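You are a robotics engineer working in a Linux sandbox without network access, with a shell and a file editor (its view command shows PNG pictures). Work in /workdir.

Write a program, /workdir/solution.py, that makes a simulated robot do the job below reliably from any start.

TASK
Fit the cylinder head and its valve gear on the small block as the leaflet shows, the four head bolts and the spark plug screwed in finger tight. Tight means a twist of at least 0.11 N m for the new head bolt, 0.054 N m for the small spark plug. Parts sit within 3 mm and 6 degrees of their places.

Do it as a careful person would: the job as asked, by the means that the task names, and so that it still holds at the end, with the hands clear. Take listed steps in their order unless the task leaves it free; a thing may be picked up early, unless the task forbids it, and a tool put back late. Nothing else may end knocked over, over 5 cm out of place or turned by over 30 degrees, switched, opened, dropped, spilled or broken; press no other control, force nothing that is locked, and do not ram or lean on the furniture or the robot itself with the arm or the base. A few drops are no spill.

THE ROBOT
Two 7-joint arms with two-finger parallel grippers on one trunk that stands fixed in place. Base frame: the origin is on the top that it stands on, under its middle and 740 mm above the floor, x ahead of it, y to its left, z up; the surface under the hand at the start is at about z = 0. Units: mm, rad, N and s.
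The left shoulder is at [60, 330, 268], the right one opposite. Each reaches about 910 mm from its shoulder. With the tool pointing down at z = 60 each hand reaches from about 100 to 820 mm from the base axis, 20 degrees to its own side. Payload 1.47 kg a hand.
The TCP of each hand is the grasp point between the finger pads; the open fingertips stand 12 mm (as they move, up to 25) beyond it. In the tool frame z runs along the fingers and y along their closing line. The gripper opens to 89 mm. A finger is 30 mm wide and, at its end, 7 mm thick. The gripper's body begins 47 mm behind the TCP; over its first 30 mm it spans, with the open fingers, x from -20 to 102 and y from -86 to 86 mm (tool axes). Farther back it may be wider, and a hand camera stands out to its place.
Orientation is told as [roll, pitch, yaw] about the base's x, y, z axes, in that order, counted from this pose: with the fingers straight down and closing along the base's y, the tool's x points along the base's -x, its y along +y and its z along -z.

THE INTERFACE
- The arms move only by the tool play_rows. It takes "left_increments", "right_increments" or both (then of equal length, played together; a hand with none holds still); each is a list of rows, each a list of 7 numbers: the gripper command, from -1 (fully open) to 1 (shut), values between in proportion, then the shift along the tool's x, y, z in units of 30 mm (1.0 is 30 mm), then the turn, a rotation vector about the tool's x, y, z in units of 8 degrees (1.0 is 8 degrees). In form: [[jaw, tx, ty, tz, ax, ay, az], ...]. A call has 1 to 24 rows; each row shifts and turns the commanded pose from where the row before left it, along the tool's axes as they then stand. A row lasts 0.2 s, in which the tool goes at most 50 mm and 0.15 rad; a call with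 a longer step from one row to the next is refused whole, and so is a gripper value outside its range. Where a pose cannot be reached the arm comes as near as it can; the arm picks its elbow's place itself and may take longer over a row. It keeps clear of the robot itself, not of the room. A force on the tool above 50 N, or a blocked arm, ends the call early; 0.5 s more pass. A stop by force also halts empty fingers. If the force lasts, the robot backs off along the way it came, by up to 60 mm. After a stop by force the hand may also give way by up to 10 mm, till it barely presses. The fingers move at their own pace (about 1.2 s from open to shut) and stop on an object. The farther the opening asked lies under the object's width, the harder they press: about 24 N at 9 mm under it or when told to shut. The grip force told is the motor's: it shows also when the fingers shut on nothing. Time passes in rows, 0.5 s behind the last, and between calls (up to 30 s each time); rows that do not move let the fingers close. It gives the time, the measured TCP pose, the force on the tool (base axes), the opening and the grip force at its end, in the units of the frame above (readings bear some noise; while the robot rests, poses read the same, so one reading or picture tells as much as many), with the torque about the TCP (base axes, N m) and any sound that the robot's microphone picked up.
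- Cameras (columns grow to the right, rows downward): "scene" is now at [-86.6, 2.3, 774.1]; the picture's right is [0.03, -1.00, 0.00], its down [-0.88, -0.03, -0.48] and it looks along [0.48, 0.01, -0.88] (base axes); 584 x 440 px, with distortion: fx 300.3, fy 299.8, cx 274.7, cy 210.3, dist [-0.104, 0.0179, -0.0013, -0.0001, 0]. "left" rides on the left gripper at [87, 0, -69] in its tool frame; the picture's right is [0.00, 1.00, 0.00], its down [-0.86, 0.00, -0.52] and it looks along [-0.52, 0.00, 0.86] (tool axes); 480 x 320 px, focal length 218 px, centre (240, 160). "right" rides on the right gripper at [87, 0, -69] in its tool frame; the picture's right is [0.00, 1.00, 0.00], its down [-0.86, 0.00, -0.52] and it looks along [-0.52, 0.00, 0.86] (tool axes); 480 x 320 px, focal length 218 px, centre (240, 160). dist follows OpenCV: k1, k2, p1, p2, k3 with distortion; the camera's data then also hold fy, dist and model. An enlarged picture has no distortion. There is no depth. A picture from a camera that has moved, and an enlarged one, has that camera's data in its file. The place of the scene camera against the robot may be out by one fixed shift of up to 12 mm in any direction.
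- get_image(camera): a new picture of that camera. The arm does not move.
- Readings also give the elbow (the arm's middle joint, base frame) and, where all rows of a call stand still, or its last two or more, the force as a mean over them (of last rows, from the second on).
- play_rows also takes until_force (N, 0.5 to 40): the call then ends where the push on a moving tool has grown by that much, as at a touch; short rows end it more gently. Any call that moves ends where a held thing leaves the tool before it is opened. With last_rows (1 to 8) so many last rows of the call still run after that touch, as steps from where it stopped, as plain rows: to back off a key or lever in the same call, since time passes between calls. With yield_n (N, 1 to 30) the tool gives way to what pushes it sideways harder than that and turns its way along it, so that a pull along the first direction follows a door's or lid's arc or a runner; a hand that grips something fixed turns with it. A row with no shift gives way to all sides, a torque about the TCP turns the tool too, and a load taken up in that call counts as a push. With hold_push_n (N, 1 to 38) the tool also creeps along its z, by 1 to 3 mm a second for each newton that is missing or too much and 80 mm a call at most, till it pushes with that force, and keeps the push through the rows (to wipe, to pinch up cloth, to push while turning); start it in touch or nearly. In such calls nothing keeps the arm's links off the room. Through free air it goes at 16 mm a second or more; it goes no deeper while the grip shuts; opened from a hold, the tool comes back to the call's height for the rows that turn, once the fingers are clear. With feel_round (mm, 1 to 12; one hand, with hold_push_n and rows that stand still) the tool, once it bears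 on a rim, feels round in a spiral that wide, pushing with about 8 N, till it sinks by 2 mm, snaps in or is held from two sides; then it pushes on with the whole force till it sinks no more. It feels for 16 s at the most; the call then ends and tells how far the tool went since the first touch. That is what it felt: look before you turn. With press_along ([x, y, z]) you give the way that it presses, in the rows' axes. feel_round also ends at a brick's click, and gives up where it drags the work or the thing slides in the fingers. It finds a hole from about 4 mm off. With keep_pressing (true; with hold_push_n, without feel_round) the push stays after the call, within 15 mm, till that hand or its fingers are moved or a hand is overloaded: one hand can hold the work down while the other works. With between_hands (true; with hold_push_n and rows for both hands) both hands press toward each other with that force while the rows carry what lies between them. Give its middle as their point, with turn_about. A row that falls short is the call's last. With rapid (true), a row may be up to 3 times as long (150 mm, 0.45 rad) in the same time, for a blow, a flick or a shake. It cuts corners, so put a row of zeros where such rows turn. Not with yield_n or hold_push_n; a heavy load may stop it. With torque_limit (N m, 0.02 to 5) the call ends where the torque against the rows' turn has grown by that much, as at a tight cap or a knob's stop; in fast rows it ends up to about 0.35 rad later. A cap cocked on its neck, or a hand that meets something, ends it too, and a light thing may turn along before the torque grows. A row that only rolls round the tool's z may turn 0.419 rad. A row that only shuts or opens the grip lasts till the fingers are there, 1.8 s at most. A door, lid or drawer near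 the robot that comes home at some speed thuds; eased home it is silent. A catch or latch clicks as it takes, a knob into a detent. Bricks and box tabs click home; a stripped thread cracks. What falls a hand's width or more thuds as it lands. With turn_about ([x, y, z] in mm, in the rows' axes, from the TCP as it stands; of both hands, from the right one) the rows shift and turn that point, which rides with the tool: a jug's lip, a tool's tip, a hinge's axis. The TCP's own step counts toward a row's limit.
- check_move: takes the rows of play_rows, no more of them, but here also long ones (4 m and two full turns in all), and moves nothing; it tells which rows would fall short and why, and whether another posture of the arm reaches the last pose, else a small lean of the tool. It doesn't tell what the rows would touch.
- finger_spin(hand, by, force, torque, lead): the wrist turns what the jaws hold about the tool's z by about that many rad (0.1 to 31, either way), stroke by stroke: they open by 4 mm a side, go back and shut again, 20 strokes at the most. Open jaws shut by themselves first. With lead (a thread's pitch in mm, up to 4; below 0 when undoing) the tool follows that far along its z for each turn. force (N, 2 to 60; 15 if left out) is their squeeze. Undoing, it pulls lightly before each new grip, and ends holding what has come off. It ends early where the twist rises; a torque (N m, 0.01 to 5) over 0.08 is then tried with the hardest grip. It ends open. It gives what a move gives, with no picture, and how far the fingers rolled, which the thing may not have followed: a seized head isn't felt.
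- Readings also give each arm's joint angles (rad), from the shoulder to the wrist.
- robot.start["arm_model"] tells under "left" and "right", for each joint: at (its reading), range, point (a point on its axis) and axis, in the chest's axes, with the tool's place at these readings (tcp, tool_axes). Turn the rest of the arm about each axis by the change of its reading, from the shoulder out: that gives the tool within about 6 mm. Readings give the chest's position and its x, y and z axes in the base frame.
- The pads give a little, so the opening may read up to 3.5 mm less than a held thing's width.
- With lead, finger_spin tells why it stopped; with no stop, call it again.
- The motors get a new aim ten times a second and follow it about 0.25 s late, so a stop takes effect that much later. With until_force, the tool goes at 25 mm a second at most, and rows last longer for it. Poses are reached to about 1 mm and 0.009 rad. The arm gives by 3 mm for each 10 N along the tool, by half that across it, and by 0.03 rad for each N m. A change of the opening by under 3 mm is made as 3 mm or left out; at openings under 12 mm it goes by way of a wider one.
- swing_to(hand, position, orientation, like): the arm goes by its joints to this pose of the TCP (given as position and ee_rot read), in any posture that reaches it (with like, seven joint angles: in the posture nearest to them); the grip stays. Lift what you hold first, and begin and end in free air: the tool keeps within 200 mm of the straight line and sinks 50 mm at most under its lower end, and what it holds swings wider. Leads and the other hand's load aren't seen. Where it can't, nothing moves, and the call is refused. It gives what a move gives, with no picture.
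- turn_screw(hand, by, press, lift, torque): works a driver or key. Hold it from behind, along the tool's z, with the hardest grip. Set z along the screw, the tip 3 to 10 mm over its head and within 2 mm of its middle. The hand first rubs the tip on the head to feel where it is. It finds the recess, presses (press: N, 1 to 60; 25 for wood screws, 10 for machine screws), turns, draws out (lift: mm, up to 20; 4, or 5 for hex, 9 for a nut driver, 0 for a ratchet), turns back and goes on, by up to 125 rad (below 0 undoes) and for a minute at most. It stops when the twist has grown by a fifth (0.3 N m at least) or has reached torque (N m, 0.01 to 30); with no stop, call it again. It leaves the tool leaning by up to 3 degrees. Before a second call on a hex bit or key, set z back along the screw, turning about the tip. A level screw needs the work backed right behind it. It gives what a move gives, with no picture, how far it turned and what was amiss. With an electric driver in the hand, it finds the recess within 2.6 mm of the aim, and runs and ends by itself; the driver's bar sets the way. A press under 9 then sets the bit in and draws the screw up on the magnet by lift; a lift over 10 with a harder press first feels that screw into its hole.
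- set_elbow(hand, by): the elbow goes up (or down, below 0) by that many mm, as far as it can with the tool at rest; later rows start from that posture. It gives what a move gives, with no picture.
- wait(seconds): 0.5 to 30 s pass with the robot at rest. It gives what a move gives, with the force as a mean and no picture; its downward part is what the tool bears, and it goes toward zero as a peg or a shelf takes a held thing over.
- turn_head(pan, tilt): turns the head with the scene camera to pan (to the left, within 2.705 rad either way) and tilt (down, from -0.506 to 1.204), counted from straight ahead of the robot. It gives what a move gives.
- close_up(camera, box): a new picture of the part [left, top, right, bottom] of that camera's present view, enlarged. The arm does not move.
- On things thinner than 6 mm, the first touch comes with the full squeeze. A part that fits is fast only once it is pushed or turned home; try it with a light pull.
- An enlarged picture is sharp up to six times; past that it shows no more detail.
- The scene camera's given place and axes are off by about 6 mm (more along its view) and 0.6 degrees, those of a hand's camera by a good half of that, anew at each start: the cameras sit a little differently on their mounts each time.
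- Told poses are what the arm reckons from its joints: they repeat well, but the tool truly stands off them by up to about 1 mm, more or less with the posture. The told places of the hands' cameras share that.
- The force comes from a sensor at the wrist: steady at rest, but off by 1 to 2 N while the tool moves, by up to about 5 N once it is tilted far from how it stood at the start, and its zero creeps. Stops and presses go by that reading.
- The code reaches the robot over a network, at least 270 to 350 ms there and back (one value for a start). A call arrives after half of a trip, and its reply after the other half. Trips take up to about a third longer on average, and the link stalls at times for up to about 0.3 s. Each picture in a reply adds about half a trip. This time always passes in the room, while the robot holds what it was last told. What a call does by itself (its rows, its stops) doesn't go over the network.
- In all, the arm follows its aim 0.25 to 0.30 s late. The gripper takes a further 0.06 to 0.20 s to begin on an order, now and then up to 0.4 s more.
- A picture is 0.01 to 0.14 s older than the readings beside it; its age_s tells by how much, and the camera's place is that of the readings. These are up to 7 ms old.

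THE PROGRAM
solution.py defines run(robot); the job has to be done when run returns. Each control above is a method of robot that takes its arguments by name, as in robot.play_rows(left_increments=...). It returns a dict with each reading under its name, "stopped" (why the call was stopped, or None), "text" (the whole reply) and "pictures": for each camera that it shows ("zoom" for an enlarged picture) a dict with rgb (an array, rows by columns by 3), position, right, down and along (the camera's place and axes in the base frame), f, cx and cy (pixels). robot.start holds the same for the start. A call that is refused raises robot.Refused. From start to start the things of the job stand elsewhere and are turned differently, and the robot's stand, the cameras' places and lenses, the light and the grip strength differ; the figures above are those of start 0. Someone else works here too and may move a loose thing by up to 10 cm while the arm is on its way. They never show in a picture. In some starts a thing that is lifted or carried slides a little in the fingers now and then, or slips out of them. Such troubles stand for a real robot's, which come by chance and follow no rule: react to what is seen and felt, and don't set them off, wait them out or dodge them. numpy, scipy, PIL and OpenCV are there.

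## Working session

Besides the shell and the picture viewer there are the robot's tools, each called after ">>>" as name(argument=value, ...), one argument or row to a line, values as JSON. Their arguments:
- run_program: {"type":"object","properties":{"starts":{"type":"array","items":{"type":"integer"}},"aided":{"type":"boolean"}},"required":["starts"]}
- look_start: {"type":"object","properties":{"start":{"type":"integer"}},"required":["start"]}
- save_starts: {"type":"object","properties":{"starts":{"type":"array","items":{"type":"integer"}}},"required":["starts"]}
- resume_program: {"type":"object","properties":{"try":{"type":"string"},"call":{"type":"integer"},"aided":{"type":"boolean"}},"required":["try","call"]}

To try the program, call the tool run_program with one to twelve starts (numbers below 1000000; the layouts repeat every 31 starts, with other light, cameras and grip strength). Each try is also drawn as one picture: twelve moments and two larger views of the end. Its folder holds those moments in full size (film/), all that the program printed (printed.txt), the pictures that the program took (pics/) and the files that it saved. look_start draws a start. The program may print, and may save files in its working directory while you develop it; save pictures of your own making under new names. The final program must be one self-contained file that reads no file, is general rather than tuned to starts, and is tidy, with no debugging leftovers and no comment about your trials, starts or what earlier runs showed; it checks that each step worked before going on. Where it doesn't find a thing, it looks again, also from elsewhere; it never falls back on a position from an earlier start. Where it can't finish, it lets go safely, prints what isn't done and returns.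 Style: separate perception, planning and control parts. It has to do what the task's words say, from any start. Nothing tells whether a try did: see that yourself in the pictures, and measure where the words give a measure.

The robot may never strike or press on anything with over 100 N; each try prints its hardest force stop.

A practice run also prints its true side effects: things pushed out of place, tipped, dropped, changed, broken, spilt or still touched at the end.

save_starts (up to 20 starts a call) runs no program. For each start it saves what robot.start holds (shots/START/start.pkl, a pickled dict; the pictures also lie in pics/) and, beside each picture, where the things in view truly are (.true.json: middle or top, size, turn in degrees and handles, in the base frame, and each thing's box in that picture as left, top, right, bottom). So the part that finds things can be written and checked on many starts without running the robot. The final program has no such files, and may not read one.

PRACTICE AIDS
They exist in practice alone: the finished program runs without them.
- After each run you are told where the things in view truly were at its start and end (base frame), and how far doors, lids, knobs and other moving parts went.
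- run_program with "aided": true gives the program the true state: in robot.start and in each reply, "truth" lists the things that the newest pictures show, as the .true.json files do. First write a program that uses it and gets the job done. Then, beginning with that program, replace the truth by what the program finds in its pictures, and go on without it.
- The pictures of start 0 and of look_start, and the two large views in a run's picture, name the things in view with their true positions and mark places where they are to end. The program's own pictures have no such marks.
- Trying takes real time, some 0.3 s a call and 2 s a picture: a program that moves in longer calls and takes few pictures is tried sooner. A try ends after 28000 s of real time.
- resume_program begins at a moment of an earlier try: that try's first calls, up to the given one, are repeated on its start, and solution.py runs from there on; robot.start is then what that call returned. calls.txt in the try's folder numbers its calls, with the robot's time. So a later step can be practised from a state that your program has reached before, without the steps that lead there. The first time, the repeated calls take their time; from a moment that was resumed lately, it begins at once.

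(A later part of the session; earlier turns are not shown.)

View /workdir/pics/m.png

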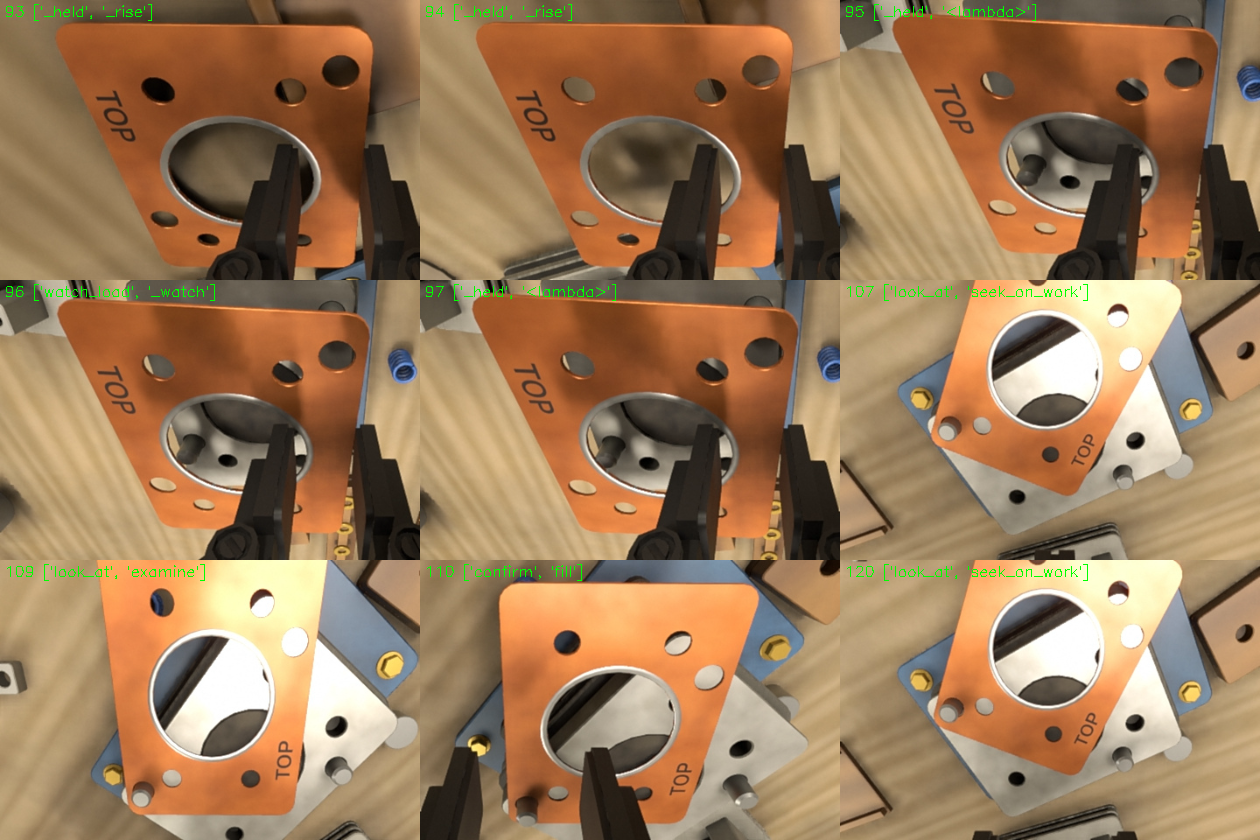

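```bash
cd /workdir; wc -l src/*.py; cat src/f_job.py
```

```text
   112 src/a_geometry.py
    28 src/b0_robot.py
   304 src/b1_kit.py
   123 src/c1_view.py
   228 src/c2_fit.py
   144 src/c3_search.py
   155 src/c4_scene.py
   399 src/d1_plan.py
   114 src/d2_routes.py
   390 src/e_control.py
   434 src/f_job.py
  2431 total


# ----------------------------------------------------------------------------------------------
# The job: looking
# ----------------------------------------------------------------------------------------------

class Eyes:
    """Takes the hands' cameras to where they are needed, and keeps the scene up to date."""

    def __init__(self, hands):
        self.hands, self.scene = hands, hands.scene
        self.sweeps = 0
        self.doubted = []       # places where a view from the side did not bear out the one from above

    # The whole bench

    def sweep_bench(self):
        """Views of the whole bench, from other places than the last time."""
        hands, views = self.hands, []
        for side in hands.in_turn():
            hands.use(side)
            own = [view for tool in survey_poses(side, self.sweeps % 2) if hands.visit([tool])
                   for view in hands.arm.overview()]
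            if own and hands.arm.camera.wood is None:
                hands.arm.camera.wood = bench_hue(own)
            views += own
        self.sweeps += 1
        return views

    def calibrate(self, side, sweep):
        hands, block = self.hands, self.scene.block
        hands.use(side)
        deck, camera = block.pose(BLOCK.edges[:, 0]), hands.arm.camera
        views = [view for tools in calibration_viewpoints(self.scene, side) if hands.visit(tools)
                 for view in hands.arm.pictures_of(deck, 12)]
        if len(views) < 5:
            views += [view for view in sweep if view.camera is camera and view.shows(deck.mean(0), 20)]
        block = calibrate(camera, views, block)
        if block:
            hands.blocks[side] = block.pose

    def get_bearings(self):
        hands, scene, views = self.hands, self.scene, []
        for arm in hands.arms.values():
            hands.fold(arm)
        while scene.block is None and self.sweeps < 2:
            views += self.sweep_bench()
            scene.find_block(views)
        if scene.block is None:
            raise Defeat('the block is not in sight')
        scene.map_heights(views)
        for side in hands.in_turn():
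            self.calibrate(side, views)
        if not hands.blocks:
            raise Defeat('neither camera sees the block well')
        hands.use(min(hands.blocks, key=hands.sides().get))
        scene.take_stock(views)

    def survey(self, wanted=None):
        self.scene.take_stock(self.sweep_bench(), wanted)

    def seek(self, kind, near):
        """Looks round a place for a part that is gone. Tells whether it was found."""
        hands, scene, before, views = self.hands, self.scene, self.scene.loose_ones(kind), []
        for turn in (-40, 40):
            yaw = plain_yaw(hands.arm.side, near) + turn
            if hands.visit(viewpoints(scene, hands.arm.side, near * [1, 1, 0], yaw, hands.arm.width, 340, 20)):
                views += hands.arm.overview()
        scene.find_missing(kind, views)
        if scene.loose_ones(kind) == before and apart(near, scene.block.pose.p) < 130:
            self.seek_on_work(kind)
        found = [part for part in scene.loose_ones(kind) if part not in before]
        if found and found[0].on_stand and apart(found[0].middle, near) > 12:
            self.survey()
        return bool(found)

    def seek_on_work(self, kind):
        scene, views = self.scene, []
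        work = (scene.fitted_ones(HEAD) or [Part(GASKET, scene.block.pose.shifted(DECK * Z))])[0]
        for turn in (-70, 0, 70):
            views += self.look_at(work, plain_yaw(self.hands.arm.side, work.middle) + turn, lean=22, height=190)
        scene.take_in(kind, search_work(kind, views, scene.parts) if views else [])

    # Single parts

    def look_at(self, part, yaw, lean=12, height=None):
        """Goes above a part and takes a picture of it; none where no viewpoint is in reach."""
        hands, corners = self.hands, part.corners
        top = np.array([*part.middle[:2], corners[:, 2].max()])
        height = height or 140 + part.kind.radius / 2
        tools = viewpoints(self.scene, hands.arm.side, top, yaw, hands.arm.width, height, lean)
        return hands.arm.pictures_of(corners, 12) if hands.visit(tools) else []

    def sight(self, part, views, reach, trust=1.0, **plays):
        """Moves a part to where the views show it, or with less trust part of the way. Tells whether they do."""
        if not views:
            return False
        score, seen = locate(part, views, self.scene.besides(part), reach, 30 if part.period == 60 else 6, **plays)
        if score > convincing(part):
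            part.pose = part.pose.towards(seen.pose, trust)
        return score > convincing(part)

    def study_shaft(self, shaft, views):
        """Measures the camshaft's height, slope and roll from above and from two or three more sides."""
        arm, along = self.hands.arm, bearing(shaft.pose.R[:, 0])
        lobes = arm.pictures_of(shaft.pose([(-18, 0, 0), (24, 0, 0)]), 15)
        plain = plain_yaw(arm.side, shaft.middle)
        for yaw in sorted(along + np.array([-65, 65, 180]), key=lambda yaw: wrap(yaw - plain)):
            slanted = self.look_at(shaft, yaw, lean=42, height=125)
            views = views + slanted
            lobes += arm.pictures_of(shaft.pose([(-18, 0, 0), (24, 0, 0)]), 15) if slanted else []
        self.sight(shaft, views, 3, height_play=10, tip_play=3)
        shaft.pose = read_roll(shaft, lobes, self.scene.besides(shaft))

    def study_fallen(self, part, views):
        """Measures from three sides how a part lies that may have fallen. Tells whether it is there."""
        yaw, others = self.hands.arm.pose.yaw, self.scene.besides(part)
        views = self.look_at(part, yaw - 60, lean=28) + self.look_at(part, yaw + 60, lean=28) + views
        score, seen = locate_fallen(part, views, others, 8, 12)
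        if score > convincing(part):
            part.pose = (right_way_up(seen, views[-1:], others) if part.kind.hollow and not part.on_side else seen).pose
        return score > convincing(part)

    def examine(self, way):
        """Measures a loose part from above. Gives the views."""
        part = way.part
        views = self.look_at(part, way.pick.yaw)
        if not views:
            raise Setback(f'no view of the {part.kind.name}', way.pick)
        fallen = self.scene.lost_ones(part.kind) and not (part.on_stand or part.on_block)
        if not (self.study_fallen(part, views) if fallen else self.sight(part, views, 8)) and not part.on_block:
            self.scene.lose(part)
            self.seek(part.kind, part.middle)
            raise Setback(f'the {part.kind.name} is not where it was')
        if part.kind is CAMSHAFT:
            self.study_shaft(part, views)
        return views

    def confirm(self, part, from_above):
        """Checks, from where the hand hovers, that a part is still there and as high as it was taken to be."""
        views, others = self.hands.arm.pictures_of(part.corners, 8), self.scene.besides(part)
        if share_in_sight(part, views[0], others) < 0.4 or any(apart(part.middle, place) < 3 for place in self.doubted):
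            return
        score, seen = locate(part, views, others, 2.5, 3)
        if score > 0.8 * convincing(part) and apart(seen.middle, part.middle) < 2:
            return
        _, seen = locate(part, from_above + views, others, 2, 3, height_play=10)
        score = min(agreement(seen, [view], others)[0] for view in from_above + views)
        if score < 0.8 * convincing(part) or seen.corners[:, 2].min() < -2:
            self.doubted.append(part.middle)
            raise Setback(f'the {part.kind.name} has moved')
        part.pose = seen.pose

    def watch_load(self, hold):
        """Sees how the held part lies between the pads by now."""
        hands, tool = self.hands, self.hands.arm.pose
        part = hands.held.moved(tool)
        part = follow_slide(part, hands.arm.pictures_of(part.corners, 8), part.pose(hold.point), tool.R[:, 1])
        hands.held = part.moved(tool.inverse())

    def look_over(self, part):
        """Measures a part on the block from above, and with it what it lies on. Tells whether the part was seen."""
        arm, scene = self.hands.arm, self.scene
        heads = scene.fitted_ones(HEAD)
        aslant = arm.pictures_of(part.corners, 10) if part.kind in (DOWEL, GASKET, HEAD, TAPPET, CAP) else []
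        wide = self.look_at((heads or [part])[0], arm.pose.yaw, height=190)
        for other in heads + scene.bare_washers():
            if other is not part:
                self.sight(other, wide, 4, trust=0.5 if other.kind is HEAD else 1)
        close = arm.pictures_of(part.corners, 10) if wide and part.kind.radius < 50 else wide
        seen = self.sight(part, close, 4) or self.sight(part, close, 14)
        if close and is_bare_hole(part, close):
            return False
        if aslant and close:
            seen |= self.notice_height(part, aslant + close)
        if seen and part.kind is CAMSHAFT:
            self.study_shaft(part, close)
        return seen or self.sight(part, self.look_at(part, arm.pose.yaw + 70), 6)

    def notice_height(self, part, views):
        """Tells whether views from two places show a part higher than it should be, and if so lifts it there."""
        others = self.scene.besides(part)
        score, seen = locate(part, views, others, 2, height_play=10, tip_play=4 * bool(part.period))
        clearly = score > max(0.8 * convincing(part), locate(part, views, others, 2)[0] + 0.05)
        higher = clearly and seen.middle[2] > part.middle[2] + 3.5
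        if higher:
            part.pose = seen.pose
        return higher

    def gauge(self, part):
        """Measures how high a part stands, from where the hand hovers and from above."""
        arm = self.hands.arm
        self.sight(part, arm.pictures_of(part.corners, 10) + self.look_at(part, arm.pose.yaw), 2, height_play=10)


# ----------------------------------------------------------------------------------------------
# The job: the leaflet, step by step
# ----------------------------------------------------------------------------------------------

class Job:
    TRIES = 16
    ROLL_PLAY = 3.5
    LOBE_ROOM = 6.5

    def __init__(self, robot):
        self.scene = Scene()
        self.hands = Hands(robot, self.scene)
        self.eyes = Eyes(self.hands)
        self.tight = []
        self.corrections = Counter()    # per seat, how often its part had to be taken again

    def do(self):
        self.eyes.get_bearings()
        for index, step in enumerate(STEPS):
            for _ in range(len(step.places) + 4):
                vacancies = self.vacancies(STEPS[:index + 1])
                if vacancies:
                    self.fill(*vacancies[0])
            if self.vacancies(STEPS[:index + 1]):
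                raise Defeat('the parts do not stay on their seats')
            for part in self.scene.fitted_ones(step.kind) if step.thread else ():
                self.tighten(step, part)

    def vacancies(self, steps):
        return [(step, place) for step in steps for place in step.places if not self.filled(step, place)]

    def filled(self, step, place):
        scene = self.scene
        return bool(scene.fitted_ones(step.base) and scene.fitted_at(step.kind, step.seat(scene, place).p))

    def undone(self):
        screws = [part for step in STEPS if step.thread for part in self.scene.fitted_ones(step.kind)]
        return ([f'fit a {step.kind.name}' for step, _ in self.vacancies(STEPS)]
                + [f'tighten a {part.kind.name}' for part in screws if part not in self.tight])

    # Fitting

    def fill(self, step, place):
        """Puts a part on one seat."""
        hands, shunned, stopovers = self.hands, [], 0
        for _ in range(self.TRIES):
            way = None
            try:
                way, views = self.prepare(step, place, shunned, stopovers)
                hands.hover(way.pick, way.opening)
                self.eyes.confirm(way.part, views)
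                if isinstance(way, Drag):
                    hands.drag(way)
                elif way.spot:
                    hands.take(way)
                    self.set_down(step, way)
                    stopovers += 1
                else:
                    self.seat(step, place, way)
            except Setback as setback:
                print(f'Trying again: {setback}.')
                shunned += [(hands.arm.side, setback.tool)] if setback.tool and hands.arm else []
                if way and way.part not in self.scene.parts:
                    self.recover(step, place, way)
            if self.filled(step, place):
                return
        raise Defeat(f'the {step.kind.name} could not be fitted')

    def supply(self, kind):
        """The loose parts to choose from; one that lies askew on the block comes first."""
        scene = self.scene
        for attempt in range(4):
            if not scene.loose_ones(kind):
                scene.lost = scene.lost if attempt < 2 else scene.lost[-1:]
                self.eyes.survey(kind if attempt else None)
            if not scene.loose_ones(kind):
                self.eyes.seek_on_work(kind)
        if not scene.loose_ones(kind):
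            raise Defeat(f'no {kind.name} is in sight')
        return [part for part in scene.loose_ones(kind) if part.on_block] or scene.loose_ones(kind)

    def prepare(self, step, place, shunned, stopovers):
        """Plans a transfer that rests on a close look at its part, and that the arm says it can go."""
        hands, parts, views, seen_by = self.hands, self.supply(step.kind), [], None
        for _ in range(16):
            way = plan_move(self.scene, step, step.seat(self.scene, place), parts, hands.sides(), shunned, stopovers)
            if way is None:
                break
            hands.use(way.side)
            if seen_by != way.side:
                hands.arm.grip(way.opening)
                parts, views, seen_by = [way.part], self.eyes.examine(way), way.side
                continue
            paths = routes_of(self.scene, way, hands.arm.aim, hands.arm.twist, step, step.seat(self.scene, place))
            refused = next((path[-1] for path in paths if not hands.arm.can_reach(path)), None)
            if refused is None:
                return way, views
            shunned.append((way.side, refused))
        hands.park()
        for part in parts:
            if not part.on_block:
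                self.scene.lose(part)
        raise Setback(f'no way to take the {step.kind.name}')

    def set_down(self, step, way, back=False):
        """Puts the held part on its new spot of the bench, or back where it was."""
        hands, part = self.hands, way.part
        pose = part.pose if back else way.spot
        goal = pose @ hands.grasp if back else way.place(step, None, hands.grasp)
        if not hands.insert(goal, depth_in_rack(Part(part.kind, pose)) + 6, push=4, slack=8) and not back:
            hands.arm.rise(hands.HOVER, step=12)
            raise Setback(f'something lies under the {part.kind.name}', goal)
        hands.release()
        part.pose = pose
        self.scene.loose.append(part)

    def recover(self, step, place, way):
        """After a setback on the way, puts a part back where it was taken from, or looks for it if it got away."""
        hands, scene = self.hands, self.scene
        with suppress(Setback):
            if hands.held:
                return self.set_down(step, way, back=True)
        if hands.held:
            raise Defeat(f'the {step.kind.name} cannot be put back')
        last_seen, seat = scene.lost[-1].middle, step.seat(scene, place)
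        hands.arm.rise(hands.HOVER, step=12)
        if not self.eyes.seek(step.kind, last_seen) and apart(last_seen, seat.p) < 25:
            self.inspect(step, place, Part(step.kind, seat @ (way.turn or Pose())), meant=False)

    def bring(self, step, seat, way):
        """Takes a part, carries it over and presses it onto its seat."""
        hands = self.hands
        washer = self.scene.fitted_at(WASHER, seat.p) if step.kind is BOLT else None
        aim = seat.shifted((washer.pose.p - seat.p) * [0.5, 0.5, 0]) if washer else seat
        hands.take(way)
        if step.kind in WIDE_KINDS:
            hands.travel(way.place(step, aim, hands.grasp).shifted((step.entry + 18) * Z))
            self.eyes.watch_load(way.hold)
        goal = way.place(step, aim, hands.grasp)
        insert = hands.ease_in if step.snug else hands.insert
        if not insert(goal, step.entry - way.drop(step, aim, hands.grasp), step.push, step.slack):
            hands.arm.move(goal.shifted((step.entry + 8) * Z), step=12)
            raise Setback(f'the {step.kind.name} does not go in', goal)

    def turn_shaft(self, step, seat, way):
        """Turns the camshaft in its saddles, raised just so far that its lobes clear the tappets."""
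        hands = self.hands
        hands.take(way, lift=max(1, seat.p[2] + self.LOBE_ROOM - way.part.pose.p[2]))
        goal = way.place(step, seat, hands.grasp)
        hands.swivel(goal.shifted(self.LOBE_ROOM * Z))
        hands.lower(goal, step.push)

    def seat(self, step, place, way):
        """Puts a part on its seat and looks at it."""
        hands, scene, part = self.hands, self.scene, way.part
        seat = step.seat(scene, place)
        off = seat.inverse() @ part.pose
        if step.kind is CAMSHAFT and apart(off.p, (0, 0)) < 3.5 and off.p[2] < 7 and off.R[0, 0] > 0.995:
            self.turn_shaft(step, seat, way)
        else:
            self.bring(step, seat, way)
        part.pose = Pose((*(hands.arm.pose @ hands.held.pose).p[:2], seat.p[2]), (seat @ way.turn).R)
        hands.release()
        if not self.inspect(step, place, part, meant=abs(roll_of(way.turn)) < 1):
            scene.lose(part)
            if not self.eyes.seek(step.kind, seat.p):
                scene.fitted.append(part)

    def inspect(self, step, place, part, meant):
        """Looks for a part on its seat, and at the washers round it. Tells whether it was seen."""
        scene = self.scene
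        scene.fitted.append(part)
        if not self.eyes.look_over(part):
            scene.fitted.remove(part)
            return False
        self.review(step, place, part, meant)
        for washer in scene.bare_washers():
            if min(apart(washer.pose.p, step.seat(scene, hole).p) for hole in BOLT_HOLES) > 2.8:
                scene.loosen(washer)
        return True

    def review(self, step, place, part, meant):
        """Counts a part as loose again unless it lies well on its seat; each correction makes the test milder."""
        off = step.seat(self.scene, place).inverse() @ part.pose
        faults = [apart(off.p, (0, 0)) / step.play, off.p[2] / 3, abs(roll_of(off)) / self.ROLL_PLAY]
        if max(faults) > 1 + 0.35 * self.corrections[step, place]:
            self.corrections[step, place] += meant
            self.scene.loosen(part)

    # Tightening

    def tighten(self, step, part):
        """Screws a part in until it is tight and down."""
        hands, eyes, thread = self.hands, self.eyes, step.thread
        width = HOLDS[step.kind][0].width
        for _ in range(4):
            try:
                choice = screw_grasp(self.scene, step, part, hands.sides())
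                if choice is None:
                    break
                side, tool = choice
                hands.use(side)
                hands.arm.grip(width + 8)
                eyes.sight(part, eyes.look_at(part, tool.yaw), 5)
                _, tool = screw_grasp(self.scene, step, part, {side: 0}) or choice
                hands.hover(tool, width + 8)
                hands.reach_down(tool)
                tight, sunk = hands.screw_in(thread)
                hands.arm.rise(hands.HOVER + 10, step=12)
                home = step.seat(self.scene, (0, 0)).p[2] - thread.length
                part.pose = part.pose.shifted(-np.clip(sunk, 0, max(0, part.pose.p[2] - home)) * Z)
                if not tight or part.pose.p[2] > home + 2:
                    eyes.gauge(part)
                    part.pose.p[2] = np.clip(part.pose.p[2], home, home + thread.length)
                if tight and part.pose.p[2] < home + 2.5:
                    self.tight.append(part)
                    return
            except Setback as setback:
                print(f'Trying again: {setback}.')
        raise Defeat(f'the {step.kind.name} could not be tightened')

    def withdraw(self):
        """Lets go of what is held, low over the bench, and parks the arm."""
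        hands = self.hands
        with suppress(Setback):
            if hands.held:
                hands.lower(hands.arm.pose.shifted(-hands.arm.pose.p[2] * Z), push=4)
                hands.release()
        with suppress(Setback, Defeat):
            hands.park()


def run(robot):
    job = Job(robot)
    try:
        job.do()
    except (Setback, Defeat) as reason:
        print(f'Stopped: {reason}. Not done: {"; ".join(job.undone())}.')
    job.withdraw()
```

```bash
cd /workdir; cat src/d1_plan.py
```

```text
# ----------------------------------------------------------------------------------------------
# Planning: the leaflet's steps, and how a part is taken and where it is put
# ----------------------------------------------------------------------------------------------

@dataclass
class Thread:
    length: float           # how far the part is screwed in from where it is set down
    torque: float           # N m to screw it in with
    tips: float             # the height on the part of the fingertips that turn it
    pitch: float = 1.25


@dataclass(eq=False)
class Step:
    """One picture of the leaflet."""
    kind: Kind
    base: Kind              # the part that the seats are counted from
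    places: list            # of its seats
    z: float
    entry: float            # how far above its seat the part is clear of all that guides it
    rim: float              # how far above its seat the surface lies that fingertips can land on
    push: float             # N to seat it with
    slack: float = 7.0      # how far the hand may stop short, as it does when the part has sunk in the fingers
    drop: float = 4.5       # how far above its seat it may be let go
    play: float = 3.0       # how far beside its seat it may be left
    thread: Thread = None
    snug: bool = False      # whether it has less room than the camera can tell, so that its way is felt for

    def seat(self, scene, place):
        return scene.fitted_ones(self.base)[0].pose @ Pose((*place, self.z))


STEPS = [
    Step(DOWEL, BLOCK, DOWEL_HOLES, DECK - 12, entry=12, rim=12, push=8),
    Step(GASKET, BLOCK, [(0, 0)], DECK, entry=12, rim=0, push=4, slack=3),
    Step(HEAD, BLOCK, [(0, 0)], DECK + 2, entry=10, rim=0, push=10, slack=3),
    Step(SPRING, HEAD, BORES, 12, entry=19, rim=20.3, push=3),
    Step(TAPPET, HEAD, BORES, 19.9, entry=15, rim=11.6, push=4, slack=4.5, play=2.2, snug=True),
    Step(CAMSHAFT, HEAD, [(-3, 0)], 45, entry=16, rim=0, push=5, slack=4),
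    Step(CAP, HEAD, [(-38, 0), (38, 0)], 46, entry=10, rim=0, push=4, slack=3, play=1.8),
    Step(WASHER, HEAD, BOLT_HOLES, 60, entry=2, rim=0, push=3, slack=4, play=2.6),
    Step(BOLT, HEAD, BOLT_HOLES, -2, entry=65, rim=65, push=4, drop=32, thread=Thread(8, 0.2, 79.8)),
    Step(PLUG, HEAD, [PLUG_HOLE], 12.2, entry=8, rim=8, push=4, slack=5.5, thread=Thread(4.2, 0.1, 56.5)),
]


@dataclass
class Hold:
    """A place at which a kind of part can be taken."""
    point: tuple            # the middle of what lies between the pads
    bite: float             # how far the fingertips go past it; below 0, how far they stop short of it
    width: int
    shift: float            # how far it may lie from the middle of the pads
    yaws: tuple = tuple(range(0, 360, 15))
    cost: float = 0.0
    lean_cost: float = 0.0  # per degree, where a leaning hand has too little of the part between its pads
    seats: bool = True      # whether the part can go to its seat in this hold, or only to the bench
    endwise: bool = False   # whether the fingers close along its z, and not across it at one of the yaws
    rolls: tuple = (0,)     # by which the closing line may be turned about its x

    @property
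    def closings(self):
        across = [rotation(X, roll) @ heading(yaw + 90) for yaw in self.yaws for roll in self.rolls]
        return np.array([Z, -Z] if self.endwise else across)


HOLDS = {
    DOWEL: [Hold((0, 0, 18.5), 4.5, 10, 11)],
    GASKET: [Hold((0, y, 1), 4, 23, 0, (0, 180)) for y in (-32.6, 32.6)],
    HEAD: [Hold((0, 0, 26.5), 4.5, 30, 10, (0, 180)),
           *(Hold((x, 0, 40), 7, 18, 4, (90, 270), seats=False) for x in (-38, 38))],
    SPRING: [Hold((0, 0, 19), 2.2, 17, 10), Hold((0, 0, 17), 8, 17, 10)],
    TAPPET: [Hold((0, 0, 12.5), 4, 22, 10), Hold((0, 0, 11), 8, 22, 10)],
    CAMSHAFT: [Hold((-52, 0, 0), -12, 6, 0, (90, 270)), Hold((-52, 0, 0), -14.5, 6, 0, (90, 270), cost=12),
               *(Hold((x, 0, 0), 7, 19, 1, (0, 180), seats=False, rolls=(0, -18, 18, -32, 32)) for x in (-32, 3, 41))],
    CAP: [Hold((0, 0, 8.5), 5, 56, 9, (0, 180)), Hold((0, 0, 8.5), 5, 18, 9, (90, 270))],
    WASHER: [Hold((0, 0, 1.2), 2.2, 18, 10, (0, 180), lean_cost=8), Hold((0, 0, 1.2), 4.4, 18, 10, (0, 180), cost=4),
             Hold((0, 0, 1.2), 2.2, 18, 10, (*range(45, 136, 15), *range(225, 316, 15)), cost=10, lean_cost=8)],
    BOLT: [Hold((0, 0, 81), 4, 14, 8, tuple(range(30, 360, 60)))],
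    PLUG: [Hold((0, 0, 57), 7, 11, 8)],
}
OFF_STAND_HOLDS = {
    GASKET: [replace(hold, bite=1.8) for hold in HOLDS[GASKET]],
    WASHER: [Hold((0, 0, 1.2), 2.2, 18, 10, lean_cost=8)],
}
FALLEN_HOLDS = {
    DOWEL: [Hold((0, 0, 18.5), 4.2, 10, 11, (90, 270)), Hold((0, 0, 12), 4.2, 24, 12, seats=False, endwise=True)],
    SPRING: [Hold((0, 0, 18), 7.5, 17, 10, (90, 270)), Hold((0, 0, 11), 7, 21, 10, seats=False, endwise=True)],
    TAPPET: [Hold((0, 0, 9), 7, 22, 10, (90, 270), seats=False), Hold((0, 0, 8), 7, 16, 8, seats=False, endwise=True)],
    CAP: [Hold((0, 0, 7), 6, 56, 9, (0, 180), seats=False)],
    WASHER: [Hold((0, 0, 1.5), 6, 18, 8, (90, 270), seats=False)],
    BOLT: [Hold((0, 0, 57), 6, 8, 11, (90, 270)), Hold((0, 0, 18), 4.3, 8, 11, (90, 270), cost=10, seats=False)],
    PLUG: [Hold((0, 0, 57), 6, 11, 8, (90, 270)), Hold((0, 0, 20), 5, 15, 11, (90, 270), cost=10, seats=False)],
}
LEANS = (0, -12, 12, -24, 24, -35, 35, -45, 45)
STEEPEST_LEAN = 48


@dataclass(eq=False)
class Transfer:
    """A way to move a part: to its seat, with a turn that its shape leaves free, or else to a spot on the bench."""
    side: str
    part: Part
    hold: Hold
    lean: float
    grasp: Pose = None      # the tool in the part's frame
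    opening: int = 0        # while the fingers come down
    turn: Pose = None
    spot: Pose = None

    @property
    def pick(self):
        return self.part.pose @ self.grasp

    @property
    def can_seat(self):
        from_above = self.part.kind is CAMSHAFT or -self.grasp.R[2, 2] > np.cos(np.radians(STEEPEST_LEAN))
        return self.hold.seats and from_above

    def place(self, step, seat, grasp=None):
        """The tool's pose when the part is down, or when the fingertips land before it is."""
        tool = (self.spot or seat @ self.turn) @ (grasp or self.grasp)
        if self.spot and self.part.kind in SQUAT_KINDS and tool.tilt > 24:
            tool = tool.turned(unit(np.cross(Z, tool.R[:, 2])), 22, self.spot(self.part.kind.middle))
        tips = tool([[x, 0, fingertip(self.hold.width)] for x in (-HALF_FINGER, HALF_FINGER)])
        return tool.shifted(max(0, (0 if self.spot else seat.p[2] + step.rim) - tips[:, 2].min()) * Z)

    def drop(self, step, seat, grasp=None):
        """How far the part falls when it is let go."""
        return (self.place(step, seat, grasp) @ (grasp or self.grasp).inverse()).p[2] - (self.spot or seat).p[2]


def holds_of(part):
    special = {} if part.on_stand else OFF_STAND_HOLDS if part.upright else FALLEN_HOLDS
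    return special.get(part.kind, HOLDS[part.kind])


def picks(part, hold, lean):
    """The poses of a tool that leans so much about its closing line at a hold, each with its cost."""
    point, depth = part.pose(hold.point), fingertip(hold.width)
    unrolled = part.pose.R @ rotation(X, -roll_of(part.pose) * (part.kind is CAMSHAFT))
    closings = hold.closings @ unrolled.T
    for closing in closings[abs(closings[:, 2]) < 0.6]:
        down = unit(closing[2] * closing - Z)
        axes = rotation(closing, lean) @ np.transpose([np.cross(closing, down), closing, down])
        if hold.bite < 0:
            yield 0, Pose(point + (hold.bite - depth) * axes[:, 2], axes)
            continue
        for shift in {share * hold.shift for share in (-1, -0.5, 0, 0.5, 1)}:
            lost = HALF_FINGER * abs(axes[2, 0]) + shift * axes[2, 0]
            if lost < 1.1 * hold.bite:
                tips = point + (hold.bite - lost) * down - shift * axes[:, 0]
                cost = (shift / 4) ** 2 + 15 * (lost / hold.bite) ** 2 + 60 * closing[2] ** 2
                yield cost, Pose(tips - depth * axes[:, 2], axes)


def seat_turns(kind):
    """The turns that a part may be seated with, each with its cost. A rolled camshaft has to be taken again."""
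    if kind is CAMSHAFT:
        return [(100 * (roll != 0) + 2.5 * abs(roll), Pose(R=rotation(X, roll))) for roll in range(-180, 180, 5)]
    return [(0, Pose.level((0, 0, 0), yaw)) for yaw in np.arange(0, 360, kind.period or 15)]


def bench_poses(part):
    """The poses about the origin that a part can be set down in: upright or on the way there, and as it lies."""
    kind, level = part.kind, part.levelled()
    poses = [] if kind.stand and kind is not WASHER else [Pose()] if part.upright or part.on_side else list(kind.fallen)
    if part.on_side or (kind.stand or not part.upright) and not (part.on_stand or part.on_block):
        poses.append(level.pose.shifted(-level.middle * [1, 1, 0]))
    return [pose.turned(Z, yaw, np.zeros(3)) for pose in poses for yaw in range(0, 360, 60)]


def strain(side, tool):
    """How awkward a pose is for an arm; infinite where it is out of reach or the robot is in its own way."""
    wrist = tool(-200 * Z) - 200 * Z
    radius, twist = apart(wrist, SHOULDER[side]), abs(wrist_twist(side, tool))
    heights = (30, 130, 250, 370, 430)
    spare = min(radius - np.interp(wrist[2], heights, (172, 150, 130, 110, 110)),
                np.interp(wrist[2], heights, (722, 715, 680, 620, 570)) - radius)
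    by_other, by_mast = apart(wrist, SHOULDER[OTHER_SIDE[side]]), off_segment(MAST, SHOULDER[side], wrist)
    by_foot = np.hypot(*(tool(HAND_CORNERS) - SHOULDER['left' if tool.p[1] > 0 else 'right']).T[:2]).min()
    if spare < 0 or twist > 170 or tool.tilt > STEEPEST_LEAN or by_other < 175 or by_mast < 105 or by_foot < 66:
        return np.inf
    excesses = ((50 - spare) / 7, twist / 90, (twist - 135) / 4,
                (270 - by_other) / 8, (135 - by_mast) / 3, (90 - by_foot) / 1.5)
    return sum(max(0, excess) ** 2 for excess in excesses)


def effort(side, tool, shunned):
    """The strain of a pose, and more where it is like one of the (side, pose) pairs that did not work."""
    return strain(side, tool) + sum(
        15 + 150 * max(0, 1 - np.linalg.norm(other.turn_to(tool)) / 40)
        for other_side, other in shunned if other_side == side and np.linalg.norm(other.p - tool.p) < 45)


def crowding(scene, tool, width, besides):
    """The cost of how near the hand comes to each other thing, the fingers and the rest of it taken apart."""
    points, cost = hand_points(width), 0.0
    tips = points[:, 2] > -22
    for room in scene.clearances(tool(points), besides):
        if room.min() < -4:
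            return np.inf
        for gaps, needed, wanted in ((room[tips], 1, 6), (room[~tips], 3, 18)):
            cost += 30 * max(0, 1 - gaps.min() / wanted) ** 2 + 40 * max(0, needed - gaps.min())
            cost += np.maximum(wanted - gaps, 0).mean()
    return cost


def cheapest(*stages):
    """The least total cost of a chain of choices, and its last choice.

    Each stage gives the (cost, choice) pairs that can follow a choice of the stage before.
    """
    queue, serial = [(0.0, 0, 0, None)], 0
    while queue:
        cost, _, depth, choice = heappop(queue)
        if depth == len(stages):
            return cost, choice
        for extra, option in stages[depth](choice):
            if np.isfinite(extra):
                serial += 1
                heappush(queue, (cost + extra, serial, depth + 1, option))
    return np.inf, None


class Planner:
    """Finds the easiest way to bring one of some parts to a seat, or to where it is easier to take."""

    STOPOVER_COSTS = (80, 350, 350, 350, 350, np.inf)     # by how many there have been

    def __init__(self, scene, step, seat, parts, sides, shunned, stopovers):
        self.scene, self.step, self.seat, self.parts = scene, step, seat, parts
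        self.sides = sides          # the cost of using each arm
        self.shunned = shunned      # arms and poses that did not work
        self.stopover_cost = self.STOPOVER_COSTS[stopovers]
        self.turns, self.places, self.onward_costs, self.end_costs = seat_turns(step.kind), {}, {}, {}

    def best(self):
        return cheapest(self._holds, self._picks, self._openings, self._aims, self._ends, self._room_at_end)

    def taking_cost(self):
        """The least cost of picking a part up, wherever it may go from there."""
        return cheapest(self._holds, self._picks, self._openings)[0]

    def _open_places(self, side):
        """A few places on the bench, each with a cost for being tight, awkward for an arm or far from the seat."""
        places = np.array([(x, y, 0) for x in range(160, 621, 20) for y in range(-620, 621, 20)], float)
        room = self.scene.open_ground(places) - self.step.kind.radius
        reach, onward = (np.hypot(*(places - point).T[:2]) for point in (SHOULDER[side], self.seat.p))
        costs = np.maximum(0, 80 - room) / 2 + np.maximum(0, abs(reach - 400) - 130) / 3 + onward / 12
        chosen, avoided = [], [tool.p for _, tool in self.shunned]
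        for index in np.argsort(costs):
            if len(chosen) < 4 and room[index] > 10 and all(apart(places[index], place) > 90 for place in avoided):
                chosen.append((costs[index], places[index]))
                avoided.append(places[index])
        return chosen

    def _onward_cost(self, part, spot):
        """What it costs to bring a part to the seat from a spot; where that takes further stopovers, a guess."""
        there = Part(part.kind, spot)
        key = (part, *there.middle.round(), *(spot.R.round(2).ravel() if there.period else ()))
        if key not in self.onward_costs:
            scene = self.scene.supposing(there, part)
            planner = Planner(scene, self.step, self.seat, [there], self.sides, self.shunned, -1)
            taking = min(planner.taking_cost(), 250 * (1 - spot.R[2, 2]))
            self.onward_costs[key] = min(planner.best()[0], 600 + taking)
        return self.onward_costs[key]

    def _holds(self, _):
        for side, part, lean in product(self.sides, self.parts, LEANS):
            for hold in holds_of(part):
                if hold.seats or np.isfinite(self.stopover_cost):
                    leaning = hold.lean_cost * abs(lean) + 14 * (lean != 0) + (lean / 8) ** 2
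                    yield self.sides[side] + hold.cost + leaning, Transfer(side, part, hold, lean)

    def _picks(self, way):
        for cost, tool in picks(way.part, way.hold, way.lean):
            way = replace(way, grasp=way.part.pose.inverse() @ tool)
            if way.can_seat or np.isfinite(self.stopover_cost):
                cost += effort(way.side, tool, self.shunned)
                for spare in (12, 7):
                    yield cost + 12 - spare, replace(way, opening=way.hold.width + spare)

    def _openings(self, way):
        through_bore = [way.part] if way.part.kind is GASKET else []
        yield crowding(self.scene, way.pick, way.opening, through_bore), way

    def _aims(self, way):
        """To the seat or to the bench. A round part that is cocked in its hole is best stood on the bench first."""
        cocked = way.part.on_block and way.part.kind in (DOWEL, TAPPET)
        if way.can_seat:
            yield 250 * cocked, (way, self._on_seat)
        yield self.stopover_cost, (way, self._on_bench)

    def _on_seat(self, way):
        return [(cost, replace(way, turn=turn)) for cost, turn in self.turns]

    def _on_bench(self, way):
        if way.side not in self.places:
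            self.places[way.side] = self._open_places(way.side)
        for (cost, place), pose in product(self.places[way.side], bench_poses(way.part)):
            spot = pose.shifted(place)
            yield cost + self._onward_cost(way.part, spot), replace(way, spot=spot)

    def _ends(self, aim):
        way, ends_of = aim
        for cost, end in ends_of(way):
            tool, drop = end.place(self.step, self.seat), end.drop(self.step, self.seat)
            if drop <= (self.step.drop if end.turn else 10 if way.part.kind in SQUAT_KINDS else 2.5):
                yield cost + effort(way.side, tool, self.shunned) + (tool.tilt / 8) ** 2, end

    def _room_at_end(self, way):
        tool = way.place(self.step, self.seat).shifted(2 * Z)
        key = (*tool.p.round(1), *tool.R[:, :2].ravel().round(2), way.hold.width)
        if key not in self.end_costs:
            self.end_costs[key] = crowding(self.scene, tool, way.hold.width + 6, self.parts)
        yield self.end_costs[key], way


@dataclass
class Drag:
    """A way to draw a part out of a tight place, under the shut fingertips."""
    side: str
    part: Part
    pick: Pose              # the tool as it touches the part
    by: np.ndarray          # how far the tool goes
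    share: float            # how much of that the part goes; less than all where it rolls
    opening: int = 0


def plan_drag(scene, part, sides, shunned):
    """The easiest drag to more room.

    A round part slides along its axis, or rolls a short way across it. A rack may come along with what
    lies on it, so that drag is short as well.
    """
    column = part.middle + np.outer(np.arange(0, 30, 0.5), Z)
    top, axis = column[part.distance(column) < 0.3][-1], part.pose.R @ (X if part.kind is CAMSHAFT else Z)
    is_round = part.kind is CAMSHAFT or part.on_side and part.kind is not CAP
    sole = [(x, y, 0) for x in (-HALF_FINGER, HALF_FINGER) for y in (-6, 6)]
    stances = [Pose(R=rotation(Y, lean)) @ Pose(shift * X) for lean in LEANS[:5] for shift in (-11, -5, 0, 5, 11)]
    stances += [Pose(R=rotation(X, lean)) @ Pose(-3 * np.sign(lean) * Y) for lean in LEANS[1:7]]

    def room(by):
        """The mm to the nearest thing, from the part's outline and from its middle."""
        rooms = scene.open_ground(np.vstack([part.corners, part.middle]) + by, [part])
        return np.array([rooms.min(), rooms[-1]])

    def strokes(_):
        now = room(0)
        on_rack = BENCH.read(scene.relief, part.corners)[:, 0].min() < 0 and part.corners[:, 2].min() > 2.5
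        for angle in bearing(axis) + np.arange(0, 360, 90 if is_round else 20):
            rolls = is_round and abs(heading(angle) @ axis) < 0.5
            share, squeeze = part.middle[2] / top[2] if rolls else 1.0, 0
            for length in range(11, 36, 6) if rolls or on_rack else range(10, 171, 10):
                then = room(length * heading(angle))
                squeeze = max(squeeze, *(np.minimum(now, 2) - 3 - then))
                if then[0] > now[0] + 7 and squeeze < 8:
                    yield length / 4 + 4 * max(0, 40 - then[0]) + 40 * squeeze, (length * heading(angle), share)

    def touches(stroke):
        move, share = stroke
        by = move / share
        for yaw, stance in product(range(0, 360, 30), stances):
            tips = Pose.tool(top, bearing(move) + yaw) @ stance
            tool = tips @ Pose(-fingertip(0) * Z)
            stays_under = (abs(tips.inverse()(top + move - by)[:2]) < (13, 5)).all()
            if stays_under and tips(sole)[:, 2].min() > part.middle[2]:
                for side in sides:
                    cost = sides[side] + (tool.tilt / 4) ** 2 + stance.p @ stance.p / 9 + strain(side, tool.shifted(by))
                    yield cost + effort(side, tool, shunned), Drag(side, part, tool, by, share)

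    def passages(drag):
        tools = (drag.pick.shifted(share * drag.by) for share in (0, 0.3, 0.6, 1))
        yield sum(crowding(scene, tool, 0, [part]) for tool in tools) / 2, drag

    return cheapest(strokes, touches, passages)[1]


def plan_move(scene, step, seat, parts, sides, shunned, stopovers):
    """The best transfer or, where the fingers have no room round a part on the bench, a drag."""
    _, way = Planner(scene, step, seat, parts, sides, shunned, stopovers).best()
    if way:
        failures = sum(np.linalg.norm(tool.p - way.pick.p) < 25 for _, tool in shunned)
        if crowding(scene, way.pick, way.opening, [way.part]) < 200 / (1 + 2 * failures):
            return way
    drags = (plan_drag(scene, part, sides, shunned) for part in parts if not (part.on_stand or part.on_block))
    return next(filter(None, drags), way)


def screw_grasp(scene, step, part, sides):
    """The arm and the tool's pose with which a screw that stands in its hole is best turned."""
    hold = HOLDS[part.kind][0]
    point = part.pose.p + (step.thread.tips + fingertip(hold.width)) * Z
    tools = [Pose.tool(point, part.pose.yaw + yaw) for yaw in hold.yaws]
    return cheapest(lambda _: ((sides[side] + strain(side, tool), (side, tool)) for side in sides for tool in tools),
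                    lambda choice: [(crowding(scene, choice[1], hold.width + 8, [part]), choice)])[1]
```

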